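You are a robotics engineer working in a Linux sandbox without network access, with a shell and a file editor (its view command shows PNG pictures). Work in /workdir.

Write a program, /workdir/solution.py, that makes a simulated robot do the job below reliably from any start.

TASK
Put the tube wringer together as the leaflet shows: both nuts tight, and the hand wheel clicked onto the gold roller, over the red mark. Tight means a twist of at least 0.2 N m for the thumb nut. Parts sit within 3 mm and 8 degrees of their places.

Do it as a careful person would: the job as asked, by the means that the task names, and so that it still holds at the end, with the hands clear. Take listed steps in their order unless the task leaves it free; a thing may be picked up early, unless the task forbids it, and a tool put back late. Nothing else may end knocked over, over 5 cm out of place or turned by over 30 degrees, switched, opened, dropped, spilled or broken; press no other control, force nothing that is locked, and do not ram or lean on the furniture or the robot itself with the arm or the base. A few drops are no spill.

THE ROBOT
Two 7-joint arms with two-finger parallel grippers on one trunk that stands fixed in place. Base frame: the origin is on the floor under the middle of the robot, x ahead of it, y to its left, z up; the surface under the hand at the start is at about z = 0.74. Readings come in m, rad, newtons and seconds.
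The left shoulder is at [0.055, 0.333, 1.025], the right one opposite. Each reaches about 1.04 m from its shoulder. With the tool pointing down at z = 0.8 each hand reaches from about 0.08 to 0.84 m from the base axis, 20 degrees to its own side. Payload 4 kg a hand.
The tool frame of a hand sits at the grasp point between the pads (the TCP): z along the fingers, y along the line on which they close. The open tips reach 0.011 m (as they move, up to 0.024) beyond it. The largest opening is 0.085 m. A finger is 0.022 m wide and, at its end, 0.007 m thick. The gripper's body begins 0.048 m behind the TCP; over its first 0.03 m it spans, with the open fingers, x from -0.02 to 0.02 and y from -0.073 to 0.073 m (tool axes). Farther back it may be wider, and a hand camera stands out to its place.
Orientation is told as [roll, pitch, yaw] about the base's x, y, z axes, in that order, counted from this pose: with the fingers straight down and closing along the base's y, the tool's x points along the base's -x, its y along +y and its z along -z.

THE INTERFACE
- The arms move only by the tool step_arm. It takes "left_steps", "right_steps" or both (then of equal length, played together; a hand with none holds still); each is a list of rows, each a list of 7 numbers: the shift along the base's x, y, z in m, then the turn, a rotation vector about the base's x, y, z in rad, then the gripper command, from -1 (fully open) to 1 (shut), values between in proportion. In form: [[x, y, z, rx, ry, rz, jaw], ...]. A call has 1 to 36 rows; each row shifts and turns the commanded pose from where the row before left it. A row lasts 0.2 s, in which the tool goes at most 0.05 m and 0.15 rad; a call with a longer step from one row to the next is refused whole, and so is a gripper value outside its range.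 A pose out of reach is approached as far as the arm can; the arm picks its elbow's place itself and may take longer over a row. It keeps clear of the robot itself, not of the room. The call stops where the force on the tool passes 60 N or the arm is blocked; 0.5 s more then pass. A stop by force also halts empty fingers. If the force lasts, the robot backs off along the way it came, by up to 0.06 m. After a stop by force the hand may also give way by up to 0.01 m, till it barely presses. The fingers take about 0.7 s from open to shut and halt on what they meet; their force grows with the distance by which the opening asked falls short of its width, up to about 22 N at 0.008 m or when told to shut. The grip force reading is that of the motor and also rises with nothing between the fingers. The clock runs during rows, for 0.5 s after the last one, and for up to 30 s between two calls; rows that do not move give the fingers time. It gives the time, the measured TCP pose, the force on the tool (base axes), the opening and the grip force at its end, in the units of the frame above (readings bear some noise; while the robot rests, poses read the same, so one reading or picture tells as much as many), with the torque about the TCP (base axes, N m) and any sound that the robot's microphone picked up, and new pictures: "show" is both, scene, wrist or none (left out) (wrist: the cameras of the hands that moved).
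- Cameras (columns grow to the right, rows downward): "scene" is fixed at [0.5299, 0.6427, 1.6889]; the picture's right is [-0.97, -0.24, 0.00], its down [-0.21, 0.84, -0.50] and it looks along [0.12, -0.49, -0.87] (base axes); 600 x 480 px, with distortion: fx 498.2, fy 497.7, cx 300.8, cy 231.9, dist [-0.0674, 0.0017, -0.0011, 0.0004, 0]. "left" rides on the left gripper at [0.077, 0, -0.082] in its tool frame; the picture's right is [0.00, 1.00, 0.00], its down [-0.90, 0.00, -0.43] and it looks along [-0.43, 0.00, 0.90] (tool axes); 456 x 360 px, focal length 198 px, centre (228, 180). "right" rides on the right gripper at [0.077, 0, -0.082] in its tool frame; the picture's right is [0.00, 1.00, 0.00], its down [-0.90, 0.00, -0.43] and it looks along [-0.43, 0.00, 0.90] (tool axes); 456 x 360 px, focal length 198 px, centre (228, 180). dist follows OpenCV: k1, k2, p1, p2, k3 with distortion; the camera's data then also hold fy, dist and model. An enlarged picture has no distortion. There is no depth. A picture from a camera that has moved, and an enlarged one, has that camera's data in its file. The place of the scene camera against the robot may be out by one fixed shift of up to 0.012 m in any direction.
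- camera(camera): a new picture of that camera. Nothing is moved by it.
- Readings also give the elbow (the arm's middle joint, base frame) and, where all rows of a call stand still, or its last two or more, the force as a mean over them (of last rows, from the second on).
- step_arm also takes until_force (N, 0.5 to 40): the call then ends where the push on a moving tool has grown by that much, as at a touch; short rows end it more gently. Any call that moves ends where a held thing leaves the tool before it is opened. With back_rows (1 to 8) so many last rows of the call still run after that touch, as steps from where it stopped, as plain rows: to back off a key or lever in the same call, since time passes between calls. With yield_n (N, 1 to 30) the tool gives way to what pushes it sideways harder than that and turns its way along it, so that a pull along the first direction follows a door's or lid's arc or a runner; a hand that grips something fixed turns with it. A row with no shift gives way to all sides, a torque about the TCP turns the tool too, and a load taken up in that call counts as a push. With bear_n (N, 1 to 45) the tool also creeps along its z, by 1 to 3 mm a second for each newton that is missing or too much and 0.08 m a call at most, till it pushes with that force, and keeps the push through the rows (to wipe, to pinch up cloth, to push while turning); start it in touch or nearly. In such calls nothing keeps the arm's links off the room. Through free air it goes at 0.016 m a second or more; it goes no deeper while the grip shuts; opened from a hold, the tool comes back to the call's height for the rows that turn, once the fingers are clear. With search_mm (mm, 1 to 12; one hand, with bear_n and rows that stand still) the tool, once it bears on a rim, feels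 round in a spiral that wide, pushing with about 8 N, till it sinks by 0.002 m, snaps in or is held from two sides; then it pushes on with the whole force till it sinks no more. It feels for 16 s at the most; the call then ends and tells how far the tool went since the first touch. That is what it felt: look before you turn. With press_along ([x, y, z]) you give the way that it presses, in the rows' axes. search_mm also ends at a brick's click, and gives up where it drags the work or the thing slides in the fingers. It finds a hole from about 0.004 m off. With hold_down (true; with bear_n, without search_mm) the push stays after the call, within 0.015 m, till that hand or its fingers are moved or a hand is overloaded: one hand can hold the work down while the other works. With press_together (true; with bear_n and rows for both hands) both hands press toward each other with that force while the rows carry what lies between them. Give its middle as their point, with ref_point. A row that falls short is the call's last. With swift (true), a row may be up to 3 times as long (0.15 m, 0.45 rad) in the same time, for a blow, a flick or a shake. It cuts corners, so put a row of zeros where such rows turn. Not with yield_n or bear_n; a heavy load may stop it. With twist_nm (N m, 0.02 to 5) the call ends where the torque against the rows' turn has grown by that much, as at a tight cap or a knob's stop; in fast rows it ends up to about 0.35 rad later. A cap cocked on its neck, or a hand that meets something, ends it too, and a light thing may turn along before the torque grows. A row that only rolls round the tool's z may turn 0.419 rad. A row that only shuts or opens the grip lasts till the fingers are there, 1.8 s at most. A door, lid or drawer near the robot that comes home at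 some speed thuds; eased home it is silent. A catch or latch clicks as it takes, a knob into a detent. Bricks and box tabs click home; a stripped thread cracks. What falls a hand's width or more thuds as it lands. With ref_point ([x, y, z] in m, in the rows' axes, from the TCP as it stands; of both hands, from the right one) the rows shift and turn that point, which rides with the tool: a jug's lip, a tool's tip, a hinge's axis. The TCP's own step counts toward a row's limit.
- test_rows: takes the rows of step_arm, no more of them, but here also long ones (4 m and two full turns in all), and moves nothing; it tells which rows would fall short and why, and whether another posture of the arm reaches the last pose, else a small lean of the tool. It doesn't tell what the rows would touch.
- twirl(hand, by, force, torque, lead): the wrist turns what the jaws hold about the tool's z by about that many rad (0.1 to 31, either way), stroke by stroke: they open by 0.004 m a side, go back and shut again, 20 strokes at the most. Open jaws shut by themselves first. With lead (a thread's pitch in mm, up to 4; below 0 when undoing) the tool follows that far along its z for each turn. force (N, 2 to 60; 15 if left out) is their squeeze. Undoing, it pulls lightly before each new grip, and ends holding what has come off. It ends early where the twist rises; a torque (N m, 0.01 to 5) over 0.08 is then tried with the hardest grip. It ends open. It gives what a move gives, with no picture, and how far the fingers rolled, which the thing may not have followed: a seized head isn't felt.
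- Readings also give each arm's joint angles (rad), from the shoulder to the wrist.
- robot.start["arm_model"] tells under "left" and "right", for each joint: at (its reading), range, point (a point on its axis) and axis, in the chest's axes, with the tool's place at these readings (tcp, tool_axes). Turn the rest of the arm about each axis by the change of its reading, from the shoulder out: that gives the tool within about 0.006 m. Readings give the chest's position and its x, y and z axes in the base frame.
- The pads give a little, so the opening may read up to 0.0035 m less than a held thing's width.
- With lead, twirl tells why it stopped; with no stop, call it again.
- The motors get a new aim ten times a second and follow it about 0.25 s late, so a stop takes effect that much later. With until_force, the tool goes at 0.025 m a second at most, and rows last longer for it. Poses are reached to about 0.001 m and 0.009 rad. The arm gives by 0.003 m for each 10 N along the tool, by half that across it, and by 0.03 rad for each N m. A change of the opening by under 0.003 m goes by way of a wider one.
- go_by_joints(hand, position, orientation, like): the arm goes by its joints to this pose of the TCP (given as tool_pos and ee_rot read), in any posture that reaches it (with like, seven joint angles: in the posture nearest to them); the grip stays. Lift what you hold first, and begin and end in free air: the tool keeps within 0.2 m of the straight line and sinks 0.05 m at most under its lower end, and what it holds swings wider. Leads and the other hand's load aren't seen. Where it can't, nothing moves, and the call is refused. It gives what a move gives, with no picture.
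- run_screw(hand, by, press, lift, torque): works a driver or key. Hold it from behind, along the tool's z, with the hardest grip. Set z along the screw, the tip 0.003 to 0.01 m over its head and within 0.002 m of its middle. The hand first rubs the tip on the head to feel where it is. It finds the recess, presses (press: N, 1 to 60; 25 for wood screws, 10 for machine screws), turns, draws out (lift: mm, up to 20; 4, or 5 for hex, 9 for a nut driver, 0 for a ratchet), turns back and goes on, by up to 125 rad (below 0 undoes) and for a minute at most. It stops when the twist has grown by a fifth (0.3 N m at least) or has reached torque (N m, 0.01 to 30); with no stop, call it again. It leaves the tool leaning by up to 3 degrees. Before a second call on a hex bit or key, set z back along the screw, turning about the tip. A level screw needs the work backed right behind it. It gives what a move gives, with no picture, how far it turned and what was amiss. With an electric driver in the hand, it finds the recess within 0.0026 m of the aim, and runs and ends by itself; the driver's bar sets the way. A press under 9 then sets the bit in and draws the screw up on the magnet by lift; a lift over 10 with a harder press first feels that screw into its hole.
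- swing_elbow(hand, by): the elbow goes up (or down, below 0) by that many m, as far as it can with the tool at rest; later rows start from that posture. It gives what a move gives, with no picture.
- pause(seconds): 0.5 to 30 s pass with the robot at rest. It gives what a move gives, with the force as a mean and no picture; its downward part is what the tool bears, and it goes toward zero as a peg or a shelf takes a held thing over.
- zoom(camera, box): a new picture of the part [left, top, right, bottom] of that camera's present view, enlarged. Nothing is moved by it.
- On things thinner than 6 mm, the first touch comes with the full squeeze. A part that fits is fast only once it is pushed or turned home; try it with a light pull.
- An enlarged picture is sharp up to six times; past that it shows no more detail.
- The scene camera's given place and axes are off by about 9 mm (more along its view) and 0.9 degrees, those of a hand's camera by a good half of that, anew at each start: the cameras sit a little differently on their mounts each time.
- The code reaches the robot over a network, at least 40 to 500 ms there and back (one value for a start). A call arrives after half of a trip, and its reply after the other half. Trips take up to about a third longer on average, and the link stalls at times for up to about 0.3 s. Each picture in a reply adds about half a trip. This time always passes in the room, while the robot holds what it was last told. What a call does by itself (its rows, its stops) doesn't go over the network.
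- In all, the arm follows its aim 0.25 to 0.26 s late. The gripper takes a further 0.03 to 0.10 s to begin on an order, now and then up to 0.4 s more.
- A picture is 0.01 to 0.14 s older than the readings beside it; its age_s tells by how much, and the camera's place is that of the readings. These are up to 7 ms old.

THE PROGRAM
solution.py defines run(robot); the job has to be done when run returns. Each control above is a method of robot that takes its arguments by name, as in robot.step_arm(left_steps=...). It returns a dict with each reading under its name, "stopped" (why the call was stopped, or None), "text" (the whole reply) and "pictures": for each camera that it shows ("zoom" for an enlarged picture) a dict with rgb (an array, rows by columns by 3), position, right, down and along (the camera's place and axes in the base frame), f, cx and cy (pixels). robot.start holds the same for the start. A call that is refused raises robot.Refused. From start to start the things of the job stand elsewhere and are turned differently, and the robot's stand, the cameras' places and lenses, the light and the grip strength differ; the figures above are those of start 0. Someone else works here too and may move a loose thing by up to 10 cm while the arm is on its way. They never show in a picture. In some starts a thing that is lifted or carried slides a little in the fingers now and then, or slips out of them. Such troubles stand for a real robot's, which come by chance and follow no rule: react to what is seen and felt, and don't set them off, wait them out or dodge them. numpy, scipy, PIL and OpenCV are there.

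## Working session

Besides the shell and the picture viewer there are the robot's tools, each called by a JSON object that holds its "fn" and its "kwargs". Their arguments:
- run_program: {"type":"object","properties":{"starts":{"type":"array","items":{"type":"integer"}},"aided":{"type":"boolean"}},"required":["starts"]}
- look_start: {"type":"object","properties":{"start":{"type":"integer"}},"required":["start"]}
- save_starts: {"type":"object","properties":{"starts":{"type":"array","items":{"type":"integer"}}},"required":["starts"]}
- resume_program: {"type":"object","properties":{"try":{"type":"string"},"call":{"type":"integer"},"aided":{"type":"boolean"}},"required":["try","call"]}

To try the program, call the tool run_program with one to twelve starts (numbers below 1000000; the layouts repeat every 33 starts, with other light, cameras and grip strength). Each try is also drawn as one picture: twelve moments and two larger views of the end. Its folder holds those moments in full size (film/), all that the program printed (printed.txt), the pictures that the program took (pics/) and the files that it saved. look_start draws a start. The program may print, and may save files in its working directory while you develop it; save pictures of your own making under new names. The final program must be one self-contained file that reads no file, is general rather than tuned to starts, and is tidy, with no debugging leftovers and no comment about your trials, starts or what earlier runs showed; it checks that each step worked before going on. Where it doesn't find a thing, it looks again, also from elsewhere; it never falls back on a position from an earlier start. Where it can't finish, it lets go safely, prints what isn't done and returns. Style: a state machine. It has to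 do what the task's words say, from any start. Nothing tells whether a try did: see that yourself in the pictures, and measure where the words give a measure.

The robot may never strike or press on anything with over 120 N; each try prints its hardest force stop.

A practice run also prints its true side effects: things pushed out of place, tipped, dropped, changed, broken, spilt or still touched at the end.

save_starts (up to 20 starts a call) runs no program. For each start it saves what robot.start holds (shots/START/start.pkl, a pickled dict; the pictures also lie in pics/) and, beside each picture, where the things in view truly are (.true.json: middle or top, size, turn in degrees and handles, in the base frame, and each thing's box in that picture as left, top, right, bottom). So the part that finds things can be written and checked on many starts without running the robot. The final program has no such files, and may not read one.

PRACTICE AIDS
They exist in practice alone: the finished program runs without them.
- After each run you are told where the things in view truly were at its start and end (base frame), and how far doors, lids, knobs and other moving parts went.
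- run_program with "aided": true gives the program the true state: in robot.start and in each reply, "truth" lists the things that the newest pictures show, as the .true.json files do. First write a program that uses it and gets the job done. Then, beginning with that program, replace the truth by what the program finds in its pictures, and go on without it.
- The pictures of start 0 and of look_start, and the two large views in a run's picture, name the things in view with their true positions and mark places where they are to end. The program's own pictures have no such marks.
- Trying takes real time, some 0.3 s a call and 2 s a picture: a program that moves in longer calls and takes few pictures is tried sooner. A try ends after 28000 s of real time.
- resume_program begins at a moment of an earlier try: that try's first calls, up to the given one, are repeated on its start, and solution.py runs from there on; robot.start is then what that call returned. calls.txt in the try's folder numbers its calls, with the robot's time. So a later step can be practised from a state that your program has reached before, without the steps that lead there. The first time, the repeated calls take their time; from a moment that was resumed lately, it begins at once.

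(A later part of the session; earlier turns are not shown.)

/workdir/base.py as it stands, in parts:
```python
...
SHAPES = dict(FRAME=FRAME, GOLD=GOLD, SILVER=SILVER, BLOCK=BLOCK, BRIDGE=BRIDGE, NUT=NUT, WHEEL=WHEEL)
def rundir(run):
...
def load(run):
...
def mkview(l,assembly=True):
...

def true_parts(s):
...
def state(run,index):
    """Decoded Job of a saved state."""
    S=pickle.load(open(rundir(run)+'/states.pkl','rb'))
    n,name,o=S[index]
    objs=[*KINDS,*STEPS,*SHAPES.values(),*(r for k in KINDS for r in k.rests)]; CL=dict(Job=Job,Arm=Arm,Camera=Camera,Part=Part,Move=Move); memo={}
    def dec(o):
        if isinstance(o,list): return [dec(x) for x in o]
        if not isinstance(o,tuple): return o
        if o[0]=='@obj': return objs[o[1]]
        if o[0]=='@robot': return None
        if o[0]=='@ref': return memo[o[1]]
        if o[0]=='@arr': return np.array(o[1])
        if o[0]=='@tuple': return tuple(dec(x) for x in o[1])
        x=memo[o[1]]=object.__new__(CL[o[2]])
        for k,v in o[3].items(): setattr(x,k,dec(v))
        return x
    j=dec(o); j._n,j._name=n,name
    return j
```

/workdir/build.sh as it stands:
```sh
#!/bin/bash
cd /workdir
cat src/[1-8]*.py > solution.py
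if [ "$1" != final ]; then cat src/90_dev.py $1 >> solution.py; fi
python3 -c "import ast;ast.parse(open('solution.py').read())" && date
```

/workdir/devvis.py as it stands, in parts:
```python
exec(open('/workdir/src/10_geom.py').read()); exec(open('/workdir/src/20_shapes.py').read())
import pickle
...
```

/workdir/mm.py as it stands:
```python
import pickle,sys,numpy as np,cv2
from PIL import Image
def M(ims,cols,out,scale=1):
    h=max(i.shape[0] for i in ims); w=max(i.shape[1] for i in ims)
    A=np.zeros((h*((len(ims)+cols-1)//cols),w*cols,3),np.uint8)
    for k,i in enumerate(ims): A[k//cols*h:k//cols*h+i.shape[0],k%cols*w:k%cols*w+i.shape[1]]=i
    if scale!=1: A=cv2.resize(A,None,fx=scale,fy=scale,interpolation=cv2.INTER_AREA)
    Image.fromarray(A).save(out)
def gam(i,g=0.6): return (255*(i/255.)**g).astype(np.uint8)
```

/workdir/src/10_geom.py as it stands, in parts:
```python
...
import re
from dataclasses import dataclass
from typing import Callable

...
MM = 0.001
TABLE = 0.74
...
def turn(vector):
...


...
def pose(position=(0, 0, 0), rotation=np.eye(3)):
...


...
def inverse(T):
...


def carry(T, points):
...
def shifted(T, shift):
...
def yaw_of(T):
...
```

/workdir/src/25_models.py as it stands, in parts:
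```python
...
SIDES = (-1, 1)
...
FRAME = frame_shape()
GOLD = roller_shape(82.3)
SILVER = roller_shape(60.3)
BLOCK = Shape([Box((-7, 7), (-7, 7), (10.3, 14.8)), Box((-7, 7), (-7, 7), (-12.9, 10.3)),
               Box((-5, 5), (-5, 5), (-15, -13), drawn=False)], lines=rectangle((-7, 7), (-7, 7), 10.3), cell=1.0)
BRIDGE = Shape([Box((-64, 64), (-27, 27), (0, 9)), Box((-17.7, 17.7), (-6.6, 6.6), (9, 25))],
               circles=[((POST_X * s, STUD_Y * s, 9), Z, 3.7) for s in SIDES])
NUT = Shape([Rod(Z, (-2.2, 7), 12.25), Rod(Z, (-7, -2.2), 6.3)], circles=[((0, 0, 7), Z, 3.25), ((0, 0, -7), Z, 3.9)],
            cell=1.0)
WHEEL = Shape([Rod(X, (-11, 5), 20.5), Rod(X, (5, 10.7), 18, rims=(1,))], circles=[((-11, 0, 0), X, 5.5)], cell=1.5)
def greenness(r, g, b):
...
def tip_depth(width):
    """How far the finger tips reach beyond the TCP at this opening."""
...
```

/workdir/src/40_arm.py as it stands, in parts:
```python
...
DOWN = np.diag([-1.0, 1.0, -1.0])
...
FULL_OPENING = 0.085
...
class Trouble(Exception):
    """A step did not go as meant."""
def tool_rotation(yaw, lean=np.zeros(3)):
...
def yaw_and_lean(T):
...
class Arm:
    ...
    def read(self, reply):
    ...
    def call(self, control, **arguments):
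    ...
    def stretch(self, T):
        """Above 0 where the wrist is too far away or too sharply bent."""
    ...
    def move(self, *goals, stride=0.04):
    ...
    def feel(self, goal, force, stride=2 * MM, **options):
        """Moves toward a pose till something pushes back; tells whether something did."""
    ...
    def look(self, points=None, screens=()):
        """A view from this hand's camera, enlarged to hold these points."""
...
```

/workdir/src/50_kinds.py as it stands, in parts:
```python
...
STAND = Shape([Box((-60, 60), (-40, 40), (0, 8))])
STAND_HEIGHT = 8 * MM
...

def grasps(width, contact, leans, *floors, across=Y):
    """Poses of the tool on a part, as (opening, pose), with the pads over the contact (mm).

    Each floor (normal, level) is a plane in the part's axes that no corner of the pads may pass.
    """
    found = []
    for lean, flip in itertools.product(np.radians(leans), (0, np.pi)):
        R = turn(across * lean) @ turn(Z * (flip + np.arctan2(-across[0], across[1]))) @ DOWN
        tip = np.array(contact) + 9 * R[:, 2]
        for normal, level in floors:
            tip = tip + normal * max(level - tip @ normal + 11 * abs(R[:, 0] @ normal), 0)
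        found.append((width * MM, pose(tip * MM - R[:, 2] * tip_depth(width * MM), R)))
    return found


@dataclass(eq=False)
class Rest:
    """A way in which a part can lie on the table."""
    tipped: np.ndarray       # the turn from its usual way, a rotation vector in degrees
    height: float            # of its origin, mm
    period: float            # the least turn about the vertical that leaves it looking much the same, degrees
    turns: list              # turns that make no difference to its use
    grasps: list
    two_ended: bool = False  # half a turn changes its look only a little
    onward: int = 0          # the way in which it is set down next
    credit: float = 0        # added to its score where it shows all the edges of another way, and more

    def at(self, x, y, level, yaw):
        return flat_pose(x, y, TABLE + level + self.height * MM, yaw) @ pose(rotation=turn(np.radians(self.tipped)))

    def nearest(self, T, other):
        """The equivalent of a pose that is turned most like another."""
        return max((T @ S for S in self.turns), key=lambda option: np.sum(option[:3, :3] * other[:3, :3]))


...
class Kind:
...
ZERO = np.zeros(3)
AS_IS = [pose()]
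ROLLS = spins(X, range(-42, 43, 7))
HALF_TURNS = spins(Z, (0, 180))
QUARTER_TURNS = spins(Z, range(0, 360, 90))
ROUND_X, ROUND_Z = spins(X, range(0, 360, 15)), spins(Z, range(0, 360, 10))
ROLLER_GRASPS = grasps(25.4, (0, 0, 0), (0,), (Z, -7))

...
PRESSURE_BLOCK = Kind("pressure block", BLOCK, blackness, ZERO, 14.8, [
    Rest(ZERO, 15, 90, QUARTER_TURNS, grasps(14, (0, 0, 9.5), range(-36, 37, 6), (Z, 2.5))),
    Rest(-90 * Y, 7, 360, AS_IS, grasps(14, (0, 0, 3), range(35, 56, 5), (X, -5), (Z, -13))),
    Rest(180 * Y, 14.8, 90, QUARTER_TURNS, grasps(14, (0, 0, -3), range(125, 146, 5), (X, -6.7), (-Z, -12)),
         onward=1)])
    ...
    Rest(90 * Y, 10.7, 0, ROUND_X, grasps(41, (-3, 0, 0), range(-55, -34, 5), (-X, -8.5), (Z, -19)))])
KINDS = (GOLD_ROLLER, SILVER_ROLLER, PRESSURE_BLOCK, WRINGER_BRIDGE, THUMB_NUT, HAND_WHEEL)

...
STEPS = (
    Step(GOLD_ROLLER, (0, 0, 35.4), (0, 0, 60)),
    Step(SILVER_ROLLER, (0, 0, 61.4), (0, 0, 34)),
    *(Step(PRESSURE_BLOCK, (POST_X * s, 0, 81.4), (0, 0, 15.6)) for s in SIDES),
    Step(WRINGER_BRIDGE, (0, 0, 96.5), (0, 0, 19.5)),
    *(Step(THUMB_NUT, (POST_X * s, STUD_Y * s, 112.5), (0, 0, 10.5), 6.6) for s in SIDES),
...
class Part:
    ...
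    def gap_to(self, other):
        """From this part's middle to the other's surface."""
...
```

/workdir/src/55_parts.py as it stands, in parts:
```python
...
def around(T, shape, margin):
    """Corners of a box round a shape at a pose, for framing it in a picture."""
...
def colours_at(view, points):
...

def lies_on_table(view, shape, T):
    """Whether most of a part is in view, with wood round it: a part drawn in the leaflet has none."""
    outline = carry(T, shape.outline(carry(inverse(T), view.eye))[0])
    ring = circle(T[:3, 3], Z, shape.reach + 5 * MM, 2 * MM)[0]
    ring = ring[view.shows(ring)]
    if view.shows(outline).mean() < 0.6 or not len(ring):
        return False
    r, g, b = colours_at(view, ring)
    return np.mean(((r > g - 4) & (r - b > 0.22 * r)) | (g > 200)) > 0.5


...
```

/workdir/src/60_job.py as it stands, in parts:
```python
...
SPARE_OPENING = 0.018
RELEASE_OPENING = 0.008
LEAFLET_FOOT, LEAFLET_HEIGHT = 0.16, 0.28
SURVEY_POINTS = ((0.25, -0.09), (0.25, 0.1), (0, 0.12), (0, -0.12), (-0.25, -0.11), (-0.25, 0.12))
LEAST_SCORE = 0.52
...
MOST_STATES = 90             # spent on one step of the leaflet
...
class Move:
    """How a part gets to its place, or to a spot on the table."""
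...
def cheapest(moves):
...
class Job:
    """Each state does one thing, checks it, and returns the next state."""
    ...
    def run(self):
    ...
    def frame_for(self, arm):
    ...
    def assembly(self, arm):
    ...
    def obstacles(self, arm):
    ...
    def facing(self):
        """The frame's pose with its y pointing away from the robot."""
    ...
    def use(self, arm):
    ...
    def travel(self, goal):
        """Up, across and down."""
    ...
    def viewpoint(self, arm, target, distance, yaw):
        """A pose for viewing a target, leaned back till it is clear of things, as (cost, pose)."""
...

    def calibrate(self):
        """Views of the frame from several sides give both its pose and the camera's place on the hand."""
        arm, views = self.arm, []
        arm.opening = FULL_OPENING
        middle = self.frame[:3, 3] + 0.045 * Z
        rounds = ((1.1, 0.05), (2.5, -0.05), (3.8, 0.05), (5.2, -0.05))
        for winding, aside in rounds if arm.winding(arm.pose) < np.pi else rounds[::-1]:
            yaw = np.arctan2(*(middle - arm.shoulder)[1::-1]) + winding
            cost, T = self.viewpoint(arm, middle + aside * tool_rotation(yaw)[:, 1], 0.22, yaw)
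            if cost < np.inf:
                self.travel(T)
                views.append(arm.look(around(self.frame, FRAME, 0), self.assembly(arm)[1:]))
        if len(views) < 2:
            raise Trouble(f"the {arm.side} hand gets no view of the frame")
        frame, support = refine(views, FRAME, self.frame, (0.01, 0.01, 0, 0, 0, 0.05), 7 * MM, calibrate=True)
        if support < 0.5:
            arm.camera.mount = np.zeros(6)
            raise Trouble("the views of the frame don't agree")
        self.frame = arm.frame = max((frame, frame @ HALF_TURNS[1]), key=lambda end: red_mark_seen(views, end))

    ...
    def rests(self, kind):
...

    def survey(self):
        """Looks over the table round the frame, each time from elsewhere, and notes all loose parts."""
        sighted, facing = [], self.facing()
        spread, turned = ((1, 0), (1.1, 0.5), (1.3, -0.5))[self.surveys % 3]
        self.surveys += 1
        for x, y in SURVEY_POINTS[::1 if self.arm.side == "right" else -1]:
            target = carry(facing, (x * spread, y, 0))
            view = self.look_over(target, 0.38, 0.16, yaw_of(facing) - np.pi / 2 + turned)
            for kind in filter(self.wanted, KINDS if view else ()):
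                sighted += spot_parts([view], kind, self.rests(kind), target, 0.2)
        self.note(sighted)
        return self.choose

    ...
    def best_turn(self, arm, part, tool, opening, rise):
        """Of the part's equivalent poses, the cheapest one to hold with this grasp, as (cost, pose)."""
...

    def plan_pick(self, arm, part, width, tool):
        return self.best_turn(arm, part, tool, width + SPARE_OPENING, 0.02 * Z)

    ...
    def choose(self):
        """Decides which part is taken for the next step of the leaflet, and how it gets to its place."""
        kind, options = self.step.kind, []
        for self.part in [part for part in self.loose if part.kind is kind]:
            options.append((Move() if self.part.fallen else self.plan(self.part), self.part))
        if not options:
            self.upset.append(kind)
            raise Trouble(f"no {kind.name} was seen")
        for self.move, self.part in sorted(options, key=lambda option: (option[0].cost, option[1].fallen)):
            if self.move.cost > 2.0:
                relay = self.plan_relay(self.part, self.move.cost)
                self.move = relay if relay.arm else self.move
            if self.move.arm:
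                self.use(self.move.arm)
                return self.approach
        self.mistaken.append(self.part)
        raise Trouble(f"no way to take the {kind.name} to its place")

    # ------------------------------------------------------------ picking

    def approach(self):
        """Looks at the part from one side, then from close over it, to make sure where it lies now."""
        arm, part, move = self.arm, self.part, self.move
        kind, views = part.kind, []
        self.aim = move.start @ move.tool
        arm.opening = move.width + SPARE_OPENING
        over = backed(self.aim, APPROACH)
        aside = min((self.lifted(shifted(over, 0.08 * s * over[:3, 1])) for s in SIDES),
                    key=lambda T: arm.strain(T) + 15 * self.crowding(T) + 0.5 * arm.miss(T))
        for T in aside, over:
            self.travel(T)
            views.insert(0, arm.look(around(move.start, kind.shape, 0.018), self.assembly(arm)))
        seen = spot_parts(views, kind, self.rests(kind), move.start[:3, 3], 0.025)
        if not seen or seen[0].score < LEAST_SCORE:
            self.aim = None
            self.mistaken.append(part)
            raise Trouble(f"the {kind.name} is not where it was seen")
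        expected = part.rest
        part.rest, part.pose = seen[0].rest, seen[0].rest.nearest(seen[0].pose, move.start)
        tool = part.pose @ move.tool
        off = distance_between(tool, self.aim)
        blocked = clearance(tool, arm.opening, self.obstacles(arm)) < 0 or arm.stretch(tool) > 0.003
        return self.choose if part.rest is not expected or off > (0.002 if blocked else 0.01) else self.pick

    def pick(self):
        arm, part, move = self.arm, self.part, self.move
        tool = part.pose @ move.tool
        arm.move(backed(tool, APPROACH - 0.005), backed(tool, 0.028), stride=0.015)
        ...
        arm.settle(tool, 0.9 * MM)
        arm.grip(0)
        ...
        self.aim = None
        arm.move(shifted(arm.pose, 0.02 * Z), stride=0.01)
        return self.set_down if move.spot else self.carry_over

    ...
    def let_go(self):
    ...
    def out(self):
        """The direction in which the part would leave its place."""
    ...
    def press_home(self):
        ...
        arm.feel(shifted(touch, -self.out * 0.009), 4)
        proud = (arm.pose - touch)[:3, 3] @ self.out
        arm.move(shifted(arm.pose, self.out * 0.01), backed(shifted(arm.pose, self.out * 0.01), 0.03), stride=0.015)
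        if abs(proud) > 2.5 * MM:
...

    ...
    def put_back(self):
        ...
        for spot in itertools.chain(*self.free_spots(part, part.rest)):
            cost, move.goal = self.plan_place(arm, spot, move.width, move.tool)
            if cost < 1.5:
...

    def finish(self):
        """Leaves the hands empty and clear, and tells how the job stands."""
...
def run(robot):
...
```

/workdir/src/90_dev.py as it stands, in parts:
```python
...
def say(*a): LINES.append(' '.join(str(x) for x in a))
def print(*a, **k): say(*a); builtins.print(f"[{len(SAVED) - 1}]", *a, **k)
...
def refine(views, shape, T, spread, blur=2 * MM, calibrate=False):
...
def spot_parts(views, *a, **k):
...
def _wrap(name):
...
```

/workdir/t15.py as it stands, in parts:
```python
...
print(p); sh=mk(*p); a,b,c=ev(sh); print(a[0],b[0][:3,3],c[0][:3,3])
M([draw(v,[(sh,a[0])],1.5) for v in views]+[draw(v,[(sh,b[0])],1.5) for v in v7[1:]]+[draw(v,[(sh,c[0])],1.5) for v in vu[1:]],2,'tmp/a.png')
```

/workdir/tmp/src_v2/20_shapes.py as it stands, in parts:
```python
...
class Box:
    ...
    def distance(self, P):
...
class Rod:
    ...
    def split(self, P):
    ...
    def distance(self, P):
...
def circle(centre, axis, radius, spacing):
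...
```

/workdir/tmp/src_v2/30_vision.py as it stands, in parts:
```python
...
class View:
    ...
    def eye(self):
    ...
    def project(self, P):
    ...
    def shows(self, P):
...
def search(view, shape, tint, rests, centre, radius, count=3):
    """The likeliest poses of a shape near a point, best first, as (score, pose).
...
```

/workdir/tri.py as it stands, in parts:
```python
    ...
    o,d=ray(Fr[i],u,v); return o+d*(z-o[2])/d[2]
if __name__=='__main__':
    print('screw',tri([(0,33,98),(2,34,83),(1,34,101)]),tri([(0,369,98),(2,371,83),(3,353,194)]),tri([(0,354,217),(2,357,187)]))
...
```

```bash
cd /workdir && cat > bench.py <<'E'
from base import *
import os, multiprocessing as mp
cv2.setNumThreads(1)
exec(os.environ.get('PATCH',''))
KIND=[k for k in KINDS if sys.argv[1] in k.name][0]
def one(run):
    L=load(run); s=int(run.split(':')[1])%33
    true=[p for p in true_parts(s) if p.kind is KIND]; others=[p for p in true_parts(s) if p.kind is not KIND]
    views=[]
    for l in L:
        if l['state']=='survey': views.append(l)
        elif views and l['state']=='approach': break
    best=[0]*len(true); false=[]
    for n,l in enumerate(views):
        v=mkview(l); d=v.pose[:3,2]; target=v.eye+d*(TABLE-v.eye[2])/d[2]
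        mid=np.array(v.size)/2; ray=v.pose[:3,:3]@np.r_[(mid-v.centre)/v.f,1]; target=v.eye+ray*(TABLE-v.eye[2])/ray[2]
        for p in spot_parts([v],KIND,KIND.rests if 'all' in sys.argv else KIND.rests[:1],target,0.2):
            ds=[np.linalg.norm((p.pose-t.pose)[:2,3]) for t in true]; k=int(np.argmin(ds))
            if ds[k]<0.012:
                if not p.fallen: best[k]=max(best[k],p.score)
            elif all(p.gap_to(o)>0.006 for o in others+true) and FRAME.distance(carry(inverse(l['frame']),p.pose[:3,3]))>0.004: false.append((round(p.score,2),KIND.rests.index(p.rest),n,np.round(carry(inverse(l['frame']),p.pose[:3,3])[:2],2).tolist()))
    return run,np.round(best,2),sorted(false,reverse=True)[:2]
runs=['13:0','13:1','13:3','13:4','13:6','13:16','10:2','10:5','10:7','10:8','10:10','10:12','10:13']
with mp.Pool(2) as P:
    for r in P.imap(one,runs): print(*r)
E
export OMP_NUM_THREADS=1 OPENBLAS_NUM_THREADS=1; time python3 bench.py block
```

```text
13:0 [0.84 0.96] [(np.float64(0.6), 0, 4, [0.1, 0.04]), (np.float64(0.55), 0, 1, [-0.26, -0.02])]
13:1 [0.9  0.98] [(np.float64(0.57), 0, 5, [0.08, -0.04]), (np.float64(0.53), 0, 4, [0.1, 0.03])]
13:3 [0.95 0.81] [(np.float64(0.64), 0, 0, [-0.29, 0.1]), (np.float64(0.58), 0, 4, [0.1, 0.04])]
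13:4 [0.87 0.72] [(np.float64(0.55), 0, 1, [-0.3, -0.03]), (np.float64(0.53), 0, 5, [0.1, -0.02])]
13:6 [0.92 0.82] [(np.float64(0.57), 0, 4, [0.1, 0.04]), (np.float64(0.55), 0, 4, [0.1, -0.02])]
13:16 [0.6  0.59] [(np.float64(0.6), 0, 3, [-0.15, -0.13]), (np.float64(0.54), 0, 1, [0.17, 0.24])]
10:2 [0.78 0.95] [(np.float64(0.65), 0, 5, [0.23, -0.06]), (np.float64(0.57), 0, 4, [0.1, 0.04])]
10:5 [0.8  0.89] [(np.float64(0.59), 0, 5, [0.08, -0.04]), (np.float64(0.56), 0, 5, [0.09, -0.02])]
10:7 [0.63 0.97] [(np.float64(0.59), 0, 4, [-0.23, -0.05]), (np.float64(0.54), 0, 5, [-0.1, 0.04])]
10:8 [0.92 0.98] [(np.float64(0.62), 0, 3, [0.09, -0.04]), (np.float64(0.62), 0, 3, [-0.09, -0.04])]
10:10 [0.8  0.82] [(np.float64(0.68), 0, 4, [-0.18, -0.03]), (np.float64(0.64), 0, 0, [0.21, -0.07])]
10:12 [0.95 0.79] [(np.float64(0.71), 0, 1, [0.24, 0.19]), (np.float64(0.61), 0, 5, [-0.1, 0.04])]
10:13 [0.97 0.97] [(np.float64(0.58), 0, 4, [0.15, 0.22]), (np.float64(0.57), 0, 0, [-0.17, 0.18])]
real	0m47.371s
user	1m23.819s
sys	0m1.748s
```

```bash
cd /workdir && cat > t17.py <<'E'
from base import *
ims=[]
for run in ['13:16','10:7','13:4','10:12','10:10','10:2']:
    L=load(run); s=int(run.split(':')[1])
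    for t in [p for p in true_parts(s) if p.kind is PRESSURE_BLOCK]:
        n=0
        for l in L[:16]:
            if l['state']!='survey': continue
            v=mkview(l)
            uv=v.project(t.pose[:3,3])
            if (uv>12).all() and (uv<v.size-12).all() and n<2:
                c=cv2.getRectSubPix(v.rgb,(70,70),tuple(map(float,uv))); c=cv2.resize(c,None,fx=3,fy=3,interpolation=cv2.INTER_CUBIC); cv2.putText(c,run,(3,14),0,.5,(0,255,255),1); ims.append(c); n+=1
M(ims,8,'tmp/a.png')
E
python3 t17.py
```

```text
(no output)
```

View /workdir/tmp/a.png

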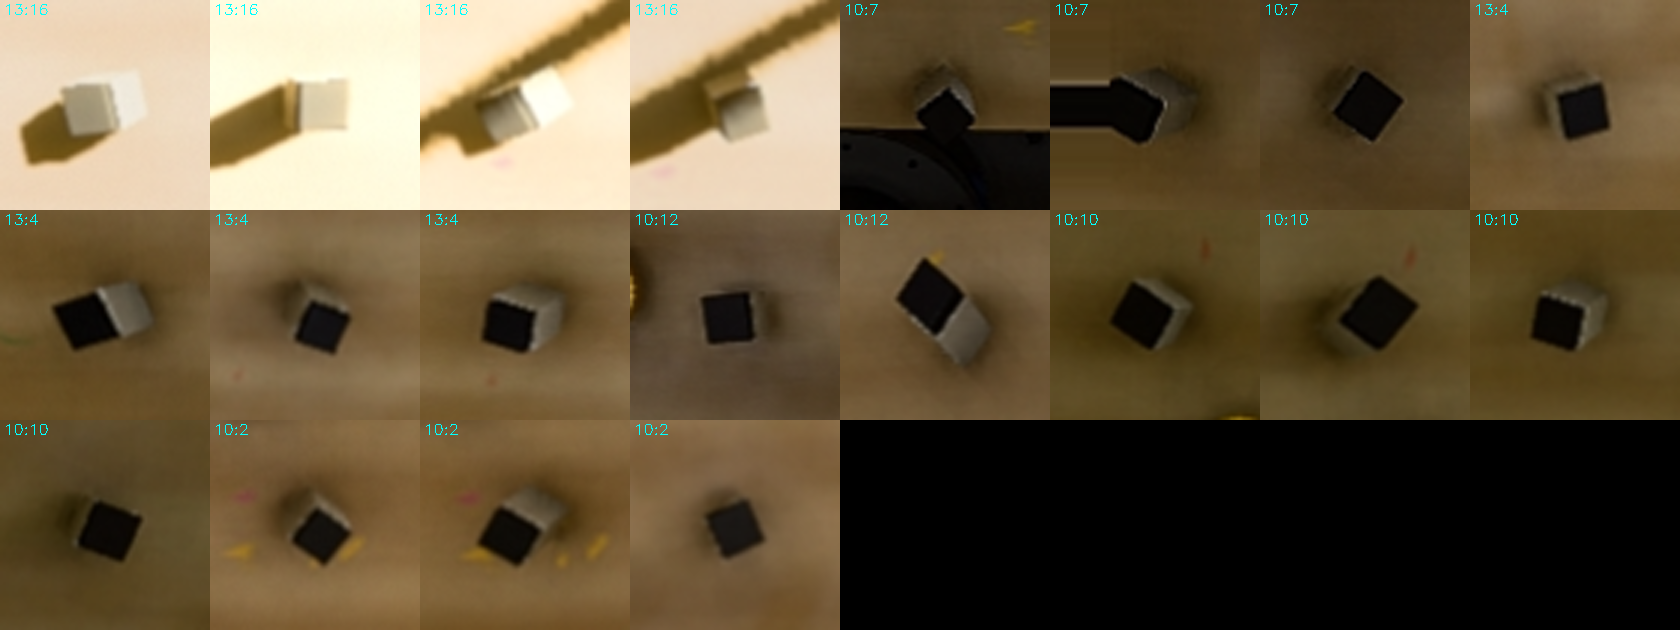

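```bash
cd /workdir && cp -r src tmp/src_v3 && grep -h "spot#" runs/013_start16/dev.txt | cut -c1-150 && python3 - <<'E'
import re
p='src/50_kinds.py'; s=open(p).read()
a=s.index('def grasps('); b=s.index('@dataclass(eq=False)\nclass Rest')
s=s[:a]+'''def grasps(width, contact, leans, *floors, across=Y, down=-Z):
    """Poses of the tool on a part, as (opening, pose), with the pads over the contact (mm).

    Each floor (normal, level) is a plane in the part's axes that no corner of the pads may pass.
    """
    found = []
    for lean, side in itertools.product(np.radians(leans), SIDES):
        R = turn(across * lean) @ np.column_stack([np.cross(side * across, down), side * across, down])
        tip = np.array(contact) + 9 * R[:, 2]
        for normal, level in floors:
            tip = tip + normal * max(level - tip @ normal + 11 * abs(R[:, 0] @ normal), 0)
        found.append((width * MM, pose(tip * MM - R[:, 2] * tip_depth(width * MM), R)))
    return found


'''+s[b:]
s=s.replace('''    grasps: list
    two_ended: bool = False  # half a turn changes its look only a little
    onward: int = 0          # the way in which it is set down next
''','''    grasps: dict             # by the way of lying that they lead to; 0 is the usual one
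    two_ended: bool = False  # half a turn changes its look only a little
''')
a=s.index('ROLLER_GRASPS ='); b=s.index('KINDS = (')
s=s[:a]+'''LEANS, TIPPING = range(-36, 37, 6), range(35, 56, 5)
ROLLER_GRASPS = {0: grasps(25.4, ZERO, (0,), (Z, -7))}

GOLD_ROLLER = Kind("gold roller", GOLD, yellowness, X, 12.7, on_stand=True, rests=[
    Rest(ZERO, 12.9, 180, ROLLS, ROLLER_GRASPS, two_ended=True)])
SILVER_ROLLER = Kind("silver roller", SILVER, greyness, X, 12.7, on_stand=True, rests=[
    Rest(ZERO, 12.9, 180, [a @ b for a in HALF_TURNS for b in ROLLS], ROLLER_GRASPS)])
PRESSURE_BLOCK = Kind("pressure block", BLOCK, blackness, ZERO, 14.8, [
    Rest(ZERO, 15, 90, QUARTER_TURNS, {0: grasps(14, (0, 0, 9.5), LEANS, (Z, 2.5))}),
    Rest(-90 * Y, 7, 360, AS_IS, {
        0: grasps(14, (0, 0, 3), TIPPING, (X, -5), (Z, -13)),
        1: grasps(14, ZERO, LEANS, (X, -5), down=-X) + grasps(29.8, ZERO, LEANS, (X, -5), across=Z, down=-X)})])
WRINGER_BRIDGE = Kind("bridge", BRIDGE, blackness, ZERO, 25, [
    Rest(ZERO, 0, 180, HALF_TURNS, {
        0: grasps(13.5, (0, 0, 18), LEANS, (Z, 11)) + grasps(35.5, (0, 0, 18), LEANS, (Z, 11), across=X)}),
    Rest(-90 * X, 27, 360, AS_IS, {0: grasps(35.5, (0, 0, 18), TIPPING, (Z, 11), across=X)})])
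THUMB_NUT = Kind("thumb nut", NUT, yellowness, Z, 7, [
    Rest(ZERO, 7, 0, ROUND_Z, {0: grasps(24.6, (0, 0, 2), (0, 3, 6, 9, 14, 20, 26, 32, 38), (Z, -4.5))}),
    Rest(-90 * Y, 12.4, 180, AS_IS, two_ended=True, grasps={
        0: grasps(24.6, (0, 0, 2), TIPPING, (X, -10), (Z, -6.5)),
        1: grasps(24.6, (0, 0, 2), LEANS, (X, -10), down=-X) + grasps(14, ZERO, LEANS, (X, -10), across=Z, down=-X)}),
    Rest(180 * Y, 7, 0, ROUND_Z, credit=0.1, grasps={
        1: grasps(24.6, (0, 0, 2), (122, 126, 130), (X, -12), (-Z, -5.5)),
        2: grasps(24.6, (0, 0, 2), LEANS, (-Z, -5), down=Z)})])
HAND_WHEEL = Kind("hand wheel", WHEEL, redness, X, 10.7, on_stand=True, rests=[
    Rest(ZERO, 20.8, 180, ROLLS, {0: grasps(41, (-2, 0, 0), range(16, 49, 8), (Z, -13))}, two_ended=True),
    Rest(-90 * Y, 11, 0, ROUND_X, {0: grasps(41, (-3, 0, 0), TIPPING, (X, -9), (Z, -19))}),
    Rest(90 * Y, 10.7, 0, ROUND_X, {0: grasps(41, (-3, 0, 0), np.negative(TIPPING), (-X, -8.5), (Z, -19))})])
'''+s[b:]
open(p,'w').write(s)

p='src/55_parts.py'; s=open(p).read()
a=s.index('def lies_on_table(')
s=s[:a]+'''def is_plausible(view, shape, T):
    """Whether a part is mostly in view, isn't the frame's green, and has wood round it, unlike one in the leaflet."""
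    outline = carry(T, shape.outline(carry(inverse(T), view.eye))[0])
    if view.shows(outline).mean() < 0.6:
        return False
    inside = (outline + carry(T, shape.coloured.mean(axis=0))) / 2
    if np.mean(greenness(*colours_at(view, inside)) > 0.6) > 0.4:
        return False
    ring = circle(np.r_[T[:2, 3], TABLE], Z, shape.reach + 5 * MM, 2 * MM)[0]
    ring = ring[view.shows(ring)]
    if len(ring) < 10:
        return True
    r, g, b = colours_at(view, ring)
    return np.mean(((r > g - 4) & (r - b > 0.22 * r)) | (g > 200)) > 0.5


def spot_parts(views, kind, rests, centre, radius):
    """Parts of a kind that the first view shows near a point, fitted to all views at either level, best first."""
    view, shape, parts = views[0], kind.shape, []
    for rest in rests:
        count = int(np.ceil(np.radians(rest.period) * shape.reach / (3.5 * shape.cell))) or 1
        usual = STAND_HEIGHT * (kind.on_stand and rest is kind.rests[0])
        poses = [rest.at(0, 0, usual, np.radians(rest.period) * k / count) for k in range(count)]
        up = np.abs(poses[0][2, :3])
        spread = np.r_[5 * MM * (1 - up), 0.2 * up * (1 - kind.spin)]
        for match, found in search(view, shape, kind.tint, poses, centre, radius):
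            for level, end in itertools.product((0, STAND_HEIGHT), HALF_TURNS[:1 + rest.two_ended]):
                along_sight = (found[:3, 3] - view.eye) * (level - usual) / (found[2, 3] - view.eye[2])
                start = pose(found[:3, 3] + along_sight, end[:3, :3] @ found[:3, :3])
                T, support = refine(views, shape, start, spread, 1.5 * shape.cell)
                if is_plausible(view, shape, T):
                    parts.append(Part(kind, rest, T, (match + support) / 2 + rest.credit))
    return sorted(parts, key=lambda part: -part.score)
'''
open(p,'w').write(s)

p='src/60_job.py'; s=open(p).read()
s=s.replace('''    def survey(self):''','''    def ground(self, part):
        """The height above the table of what a part would lie on where it is."""
        point = np.r_[part.pose[:2, 3], TABLE + STAND_HEIGHT / 2]
        boards = [(FRAME, self.frame)] + [(STAND, T) for T in self.stands]
        raised = any(shape.distance(carry(inverse(T), point)) < 0 for shape, T in boards)
        return STAND_HEIGHT * (raised or part.kind.on_stand and not self.stands)

    def spot(self, views, kind, centre, radius):
        parts = spot_parts(views, kind, self.rests(kind), centre, radius)
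        for part in parts:
            part.score -= 0.15 / len(views) ** 2 * (abs(part.level - self.ground(part)) > STAND_HEIGHT / 2)
        return sorted(parts, key=lambda part: -part.score)

    def survey(self):''')
s=s.replace("sighted += spot_parts([view], kind, self.rests(kind), target, 0.2)","sighted += self.spot([view], kind, target, 0.2)")
s=s.replace("seen = spot_parts(views, kind, self.rests(kind), move.start[:3, 3], 0.025)","seen = self.spot(views, kind, move.start[:3, 3], 0.025)")
a=s.index('    def plan_pick('); b=s.index('    # ------------------------------------------------------------ picking')
s=s[:a]+'''    def picks(self, part, onward):
        """The ways to take a part up so that it can then lie in another way, cheapest first."""
        moves = []
        for arm, (width, tool) in itertools.product(self.arms, part.rest.grasps.get(onward, ())):
            cost, start = self.best_turn(arm, part, tool, width + SPARE_OPENING, 0.02 * Z)
            cost += 0.2 * (arm is not self.arm) + 0.3 * (arm.frame is None) + 5 * width
            if cost < np.inf:
                moves.append(Move(cost, arm, width, tool, start))
        return sorted(moves, key=lambda move: move.cost)

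    def plan_place(self, pick, spot):
        arm, step, opening = pick.arm, self.step, pick.width + RELEASE_OPENING
        if spot:
            return self.best_turn(arm, spot, pick.tool, opening, 0.02 * Z)
        wobble = np.linalg.norm(yaw_and_lean(pick.tool)[1]) * (step.kind is THUMB_NUT)
        if wobble > 0.17:
            return np.inf, None
        frame = self.frame_for(arm)
        cost, goal = self.best_turn(arm, Part(step.kind, step.kind.rests[0], frame @ step.seat), pick.tool, opening,
                                    frame[:3, :3] @ step.travel * MM + 0.006 * Z)
        return cost + 10 * wobble, goal

    def plan(self, picks, spot=None):
        """The best move that takes the part to its place, or to a spot on the table."""
        best = Move()
        for pick in picks:
            if pick.cost < best.cost:
                cost, goal = self.plan_place(pick, spot)
                best = cheapest([best, replace(pick, cost=pick.cost + cost, goal=goal, spot=spot)])
        return best

    def free_spots(self, part, rest):
        """Clear places on the table near the frame; for each, the part lying there at several yaws."""
        others, places = self.obstacles(self.arm), []
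        for x, y in itertools.product(np.arange(-0.2, 0.21, 0.05), (-0.15, -0.11, 0, 0.1)):
            point = carry(self.facing(), (x, y, 0.01))
            gap = min(shape.distance(carry(inverse(T), point)) for shape, T in others) - part.kind.shape.reach
            ease = min(arm.stretch(pose(point + 0.06 * Z, DOWN)) for arm in self.arms)
            if gap > 0.025 and ease < -0.02:
                places.append((np.linalg.norm(point - part.pose[:3, 3]) - 3 * min(gap, 0.06), point))
        yaws = yaw_of(self.frame) + np.arange(8 if part.fallen and rest.period else 1) * np.pi / 4
        return [[Part(part.kind, rest, rest.at(*point[:2], 0, yaw)) for yaw in yaws]
                for _, point in sorted(places, key=lambda place: place[0])]

    def onward_cost(self, spot):
        picks = self.picks(spot, min(spot.rest.grasps))
        return cheapest(picks).cost if spot.fallen else self.plan(picks).cost

    def plan_relay(self, part, limit):
        """A part that can't go straight to its place is first set down where it can be gripped better."""
        for onward in part.rest.grasps:
            picks = self.picks(part, onward)
            for spots in self.free_spots(part, part.kind.rests[onward])[:10]:
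                moves = [move for move in (self.plan(picks, spot) for spot in spots) if move.arm]
                costs = [self.onward_cost(move.spot) for move in moves]
                moves = [replace(move, cost=move.cost + cost) for move, cost in zip(moves, costs) if cost < limit - 0.5]
                if moves:
                    return cheapest(moves)
        return Move()

    def choose(self):
        """Decides which part is taken for the next step of the leaflet, and how it gets to its place."""
        kind, options = self.step.kind, []
        for self.part in [part for part in self.loose if part.kind is kind]:
            options.append((self.plan(self.picks(self.part, 0)), self.part))
        if not options:
            raise Trouble(f"no {kind.name} was seen")
        for self.move, self.part in sorted(options, key=lambda option: (option[0].cost, option[1].fallen)):
            if self.move.cost > 2.0 + self.part.fallen:
                relay = self.plan_relay(self.part, self.move.cost)
                self.move = relay if relay.arm else self.move
            if self.move.arm:
                self.use(self.move.arm)
                return self.approach
        self.mistaken.append(self.part)
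        raise Trouble(f"no way to take the {kind.name} to its place")

'''+s[b:]
s=s.replace('''        arm.move(shifted(arm.pose, 0.02 * Z), stride=0.01)
        return self.set_down''','''        if arm.feel(shifted(arm.pose, 0.02 * Z), 12, stride=5 * MM):
            arm.load = None
            raise Trouble(f"the {part.kind.name} does not lift")
        return self.set_down''')
s=s.replace("cost, move.goal = self.plan_place(arm, spot, move.width, move.tool)","cost, move.goal = self.plan_place(move, spot)")
s=s.replace("proud = (arm.pose - touch)[:3, 3] @ self.out\n","proud = (arm.pose - touch)[:3, 3] @ self.out + TOUCH_GIVE\n")
s=s.replace("RELEASE_OPENING = 0.008\n","RELEASE_OPENING = 0.008\nTOUCH_GIVE = 0.7 * MM        # of the arm, in a light touch\n")
open(p,'w').write(s)
p='src/10_geom.py'; s=open(p).read()
s=s.replace("import dataclass\n","import dataclass, replace\n")
open(p,'w').write(s)
E
cat > t16.py <<'E'
from base import *
import types
def old_state(run,i):
    # states saved with the earlier list of rests
    S=pickle.load(open(rundir(run)+'/states.pkl','rb')); n,name,o=S[i]
    rests=[r for k in KINDS for r in (k.rests+[None] if k is PRESSURE_BLOCK else k.rests)]
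    objs=[*KINDS,*STEPS,*SHAPES.values(),*rests]; CL=dict(Job=Job,Arm=Arm,Camera=Camera,Part=Part,Move=Move); memo={}
    def dec(o):
        if isinstance(o,list): return [dec(x) for x in o]
        if not isinstance(o,tuple): return o
        if o[0]=='@obj': return objs[o[1]]
        if o[0]=='@robot': return None
        if o[0]=='@ref': return memo[o[1]]
        if o[0]=='@arr': return np.array(o[1])
        if o[0]=='@tuple': return tuple(dec(x) for x in o[1])
        x=memo[o[1]]=object.__new__(CL[o[2]])
        for k,v in o[3].items(): setattr(x,k,dec(v))
        return x
    return dec(o)
def show(j):
    m=j.move; lean=lambda T: np.degrees(np.linalg.norm(yaw_and_lean(T@m.tool)[1]))
    print(' ',j.part.kind.name,j.part.kind.rests.index(j.part.rest),m.arm.side,'cost %.2f w %.4f lean %.0f/%.0f'%(m.cost,m.width,lean(m.start),lean(m.goal)), m.spot and (j.part.kind.rests.index(m.spot.rest),m.goal[:3,3]))
def through(j):
    j.use=lambda arm: setattr(j,'arm',arm)
    for k in range(5):
        t=time.time()
        try: j.choose()
        except Trouble as e: print('  ',e,'%.1fs'%(time.time()-t)); return False
        show(j); print('      %.1fs'%(time.time()-t))
        if not j.move.spot: return True
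        j.part.rest,j.part.pose=j.move.spot.rest,j.move.goal
if __name__=='__main__':
    for run,i in [('13:0',38),('13:3',48),('13:0',3),('13:0',18),('13:16',42),('13:16',49)]:
        print(run,i); through(old_state(run,i))
E
export OMP_NUM_THREADS=1 OPENBLAS_NUM_THREADS=1; python3 t16.py; python3 bench.py block
```

```text
    spot#12 0 0.60 (0.6243,-0.1553,0.7609,-103.6)
    spot#15 0 0.73 (0.6871,-0.1708,0.7609,76.2)
    spot#18 0 0.61 (0.5442,0.1576,0.7550,5.6); 0 0.34 (0.5436,0.1717,0.7550,2.8); 0 0.22 (0.5297,0.1566,0.7550,7.5)
    spot#22 0 0.64 (0.5286,-0.0413,0.7550,19.3); 0 0.39 (0.5248,-0.0270,0.7550,9.0); 0 0.30 (0.5224,-0.0158,0.7550,18.7)
    spot#24 0 0.75 (0.5286,-0.0416,0.7550,18.8); 0 0.43 (0.5208,-0.0292,0.7550,28.4); 0 0.36 (0.5322,-0.0541,0.7550,22.2)
    spot#32 0 0.80 (0.6896,0.2710,0.7400,29.2)
    spot#35 0 0.89 (0.5405,0.0732,0.7470,-0.0)
    spot#38 0 0.77 (0.7616,0.0471,0.7470,-0.0)
    spot#41 0 0.64 (0.7582,-0.1886,0.7688,-103.6)
13:0 38
  pressure block 1 left cost 0.97 w 0.0298 lean 0/0 (1, array([0.7167, 0.3246, 0.747 ]))
      1.3s
  pressure block 1 left cost 2.10 w 0.0140 lean 50/40 (0, array([0.7167, 0.3246, 0.755 ]))
      5.2s
  pressure block 0 left cost 0.38 w 0.0140 lean 0/0 None
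      0.6s
13:3 48
  thumb nut 2 left cost 3.32 w 0.0246 lean 50/40 (1, array([0.6164, 0.1749, 0.7524]))
      6.0s
  thumb nut 1 left cost 2.18 w 0.0246 lean 35/55 (0, array([0.6164, 0.1749, 0.747 ]))
      3.0s
  thumb nut 0 left cost 0.17 w 0.0246 lean 0/0 None
      1.8s
13:0 3
  gold roller 0 left cost 0.32 w 0.0254 lean 7/0 None
      0.1s
13:0 18
  pressure block 0 left cost 0.38 w 0.0140 lean 0/0 None
      0.8s
13:16 42
  thumb nut 0 left cost 1.68 w 0.0246 lean 6/6 None
      3.2s
13:16 49
  hand wheel 0 right cost 1.06 w 0.0410 lean 16/16 None
      0.8s
13:0 [0.84 0.96] [(np.float64(0.56), 0, 1, [-0.26, -0.02]), (np.float64(0.55), 0, 1, [-0.26, -0.02])]
13:1 [0 0] [(np.float64(0.52), 0, 1, [-0.18, -0.04]), (np.float64(0.52), 0, 1, [-0.18, -0.04])]
13:3 [0.95 0.81] [(np.float64(0.64), 0, 0, [-0.29, 0.1]), (np.float64(0.64), 0, 0, [-0.29, 0.1])]
13:4 [0.87 0.72] [(np.float64(0.55), 0, 1, [-0.3, -0.03]), (np.float64(0.55), 0, 1, [-0.3, -0.03])]
13:6 [0.92 0.82] [(np.float64(0.53), 0, 2, [0.14, -0.11]), (np.float64(0.52), 0, 2, [0.14, -0.1])]
13:16 [0.6  0.59] [(np.float64(0.6), 0, 3, [-0.15, -0.13]), (np.float64(0.54), 0, 0, [0.24, -0.0])]
10:2 [0.78 0.95] [(np.float64(0.65), 0, 5, [0.23, -0.06]), (np.float64(0.48), 0, 0, [-0.27, 0.03])]
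10:5 [0.8  0.89] [(np.float64(0.47), 0, 0, [-0.22, 0.2]), (np.float64(0.47), 0, 0, [-0.22, 0.2])]
10:7 [0.63 0.97] [(np.float64(0.59), 0, 4, [-0.23, -0.05]), (np.float64(0.59), 0, 4, [-0.23, -0.05])]
10:8 [0.92 0.99] [(np.float64(0.52), 0, 4, [-0.27, -0.01]), (np.float64(0.52), 0, 4, [-0.27, -0.01])]
10:10 [0.8  0.82] [(np.float64(0.68), 0, 4, [-0.18, -0.03]), (np.float64(0.68), 0, 4, [-0.19, -0.03])]
10:12 [0.95 0.79] [(np.float64(0.71), 0, 1, [0.24, 0.19]), (np.float64(0.7), 0, 1, [0.24, 0.19])]
10:13 [0.97 0.97] [(np.float64(0.57), 0, 3, [-0.14, 0.15]), (np.float64(0.57), 0, 0, [-0.17, 0.18])]
```

```bash
cd /workdir && cat > t17.py <<'E'
from base import *
for run in ['13:0','13:1','13:3','13:4','13:6','13:16','10:2','10:5','10:7','10:8','10:10','10:12','10:13']:
    L=load(run); s=int(run.split(':')[1]); out=[]; fr=[]
    for l in L[:16]:
        if l['state']!='survey': continue
        v=mkview(l,False)
        for t in [p for p in true_parts(s) if p.kind is PRESSURE_BLOCK]:
            P=carry(t.pose,np.array([(x,y,.0148) for x in (-.003,0,.003) for y in (-.003,0,.003)]))
            if v.shows(P).all(): out.append(np.median(colours_at(v,P),axis=1).astype(int).tolist())
        P=carry(l['frame'],np.array([(x,y,.008) for x in (-.03,0,.03) for y in (-.035,.035)]))
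        if v.shows(P).all(): fr.append(np.median(colours_at(v,P),axis=1).astype(int).tolist())
    print(run,'cap',out[:3],'frame',fr[:2])
E
python3 t17.py
```

```text
13:0 cap [[15, 11, 8], [18, 14, 11], [18, 15, 13]] frame [[60, 77, 68]]
13:1 cap [[5, 7, 14], [9, 12, 19], [7, 9, 16]] frame [[43, 65, 65]]
13:3 cap [[28, 27, 25], [16, 16, 15], [21, 21, 18]] frame [[95, 114, 103]]
13:4 cap [[18, 17, 18], [16, 14, 15], [7, 5, 5]] frame [[60, 77, 71]]
13:6 cap [[12, 8, 5], [13, 9, 7], [15, 9, 7]] frame []
13:16 cap [[147, 133, 104], [161, 148, 117], [154, 141, 113]] frame [[31, 47, 33]]
10:2 cap [[20, 17, 13], [26, 23, 20], [14, 11, 7]] frame [[79, 92, 78]]
10:5 cap [[18, 13, 7], [20, 15, 11], [21, 16, 11]] frame [[73, 84, 74]]
10:7 cap [[9, 6, 4], [10, 7, 6]] frame [[35, 49, 42]]
10:8 cap [[61, 61, 54], [51, 51, 46]] frame []
10:10 cap [[8, 5, 2], [9, 6, 3], [11, 9, 6]] frame [[33, 51, 39]]
10:12 cap [[16, 14, 14], [13, 10, 10]] frame [[57, 69, 66]]
10:13 cap [[28, 30, 27], [17, 17, 14]] frame [[75, 96, 86]]
```

```bash
cd /workdir && python3 - <<'E'
p='src/55_parts.py'; s=open(p).read()
s=s.replace('''    inside = (outline + carry(T, shape.coloured.mean(axis=0))) / 2
    if np.mean(greenness(*colours_at(view, inside)) > 0.6) > 0.4:
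        return False
''','')
s=s.replace("Whether a part is mostly in view, isn't the frame's green, and has wood round it, unlike one in the leaflet.","Whether most of a part is in view, with wood round it: a part drawn in the leaflet has none.")
open(p,'w').write(s)
p='src/60_job.py'; s=open(p).read()
old=s[s.index('    def calibrate(self):'):s.index('        frame, support = refine(views, FRAME')]
new='''    def view_frame(self, margin, screens):
        """Close views of the frame from several sides."""
        arm, views = self.arm, []
        arm.opening = FULL_OPENING
        middle = self.frame[:3, 3] + 0.045 * Z
        rounds = ((1.1, 0.05), (2.5, -0.05), (3.8, 0.05), (5.2, -0.05))
        for winding, aside in rounds if arm.winding(arm.pose) < np.pi else rounds[::-1]:
            yaw = np.arctan2(*(middle - arm.shoulder)[1::-1]) + winding
            cost, T = self.viewpoint(arm, middle + aside * tool_rotation(yaw)[:, 1], 0.22 + 3 * margin, yaw)
            if cost < np.inf:
                self.travel(T)
                views.append(arm.look(around(self.frame, FRAME, margin), screens))
        if len(views) < 2:
            raise Trouble(f"the {arm.side} hand gets no view of the frame")
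        return views

    def calibrate(self):
        """Finds both the frame's pose and the camera's place on the hand."""
        arm = self.arm
        views = self.view_frame(0, self.assembly(arm)[1:])
'''
s=s.replace(old,new)
open(p,'w').write(s)
E
cat > src/97_drop.py <<'E'

# dev: drops once per step, at a random row of the carry; skips the tightening; goes on after a lost part
RNG = None; DROPPED = set(); DROP_STEPS = range(8); MOST_STATES = 26; LATE = 0.35
_step = Arm.step
def step(self, rows, **options):
    global RNG
    j = JOB[0]
    if RNG is None: RNG = np.random.default_rng(int(abs(self.robot.start['left_ft_force'][0] * 1000 + j.arms[0].pose[0, 3] * 1e5 + self.time * 100)))
    k = STEPS.index(j.step) if j.step else -1
    if j.now == 'carry_over' and self.load is not None and k not in DROPPED and k in DROP_STEPS and len(rows) > 3:
        DROPPED.add(k); at = RNG.integers(max(len(rows) - 4, 0) if RNG.random() < LATE else 0, len(rows))
        where = self.pose[:3, 3] + np.sum(np.array(rows)[:at + 1, :3], axis=0)
        rows = list(rows) + [np.zeros(6)] * 5
        opened = 1 - 2 * (self.load + 0.012) / 0.085
        out = [[*map(float, row), opened if at <= i else 1.0] for i, row in enumerate(rows)][:at + 3][-36:]
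        say(f'  DROP {j.step.kind.name} at row {at} of {len(rows) - 5}, in frame', carry(inverse(j.frame), where) * 1000)
        self.opening, self.load = self.load + 0.012, None
        self.call('step_arm', **{f'{self.side}_steps': out})
        j.just_dropped = True
        raise Trouble('DROP')
    return _step(self, rows, **options)
Arm.step = step
_recover = Job.recover
def recover(self):
    r = _recover(self)
    if getattr(self, 'just_dropped', False):
        self.just_dropped = False; self.now = 'dropviews'; self.last_truth = None
        self.view_frame(0.015, self.assembly(self.arm)); self.now = ''
    return r
Job.recover = recover
def tighten(self):
    self.let_go(); self.done.append(self.step); self.states, self.failed = 0, []
    return self.choose
Job.tighten = tighten; _wrap('tighten')
def run_on(self):
    state = self.start
    while self.step:
        self.states += 1
        if self.states > MOST_STATES and self.arm.load is None:
            print('LOST', self.step.kind.name)
            if self.step.kind.on_stand: break
            self.done.append(self.step); self.states = 0; state = self.choose
        if self.states > 3 * MOST_STATES: break
        try:
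            state = state()
        except Trouble as trouble:
            (say if str(trouble) == 'DROP' else print)(f"Trouble: {trouble}")
            state = self.recover
    self.finish()
Job.run = run_on
E
./build.sh src/97_drop.py
```

```text
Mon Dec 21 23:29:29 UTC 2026
```

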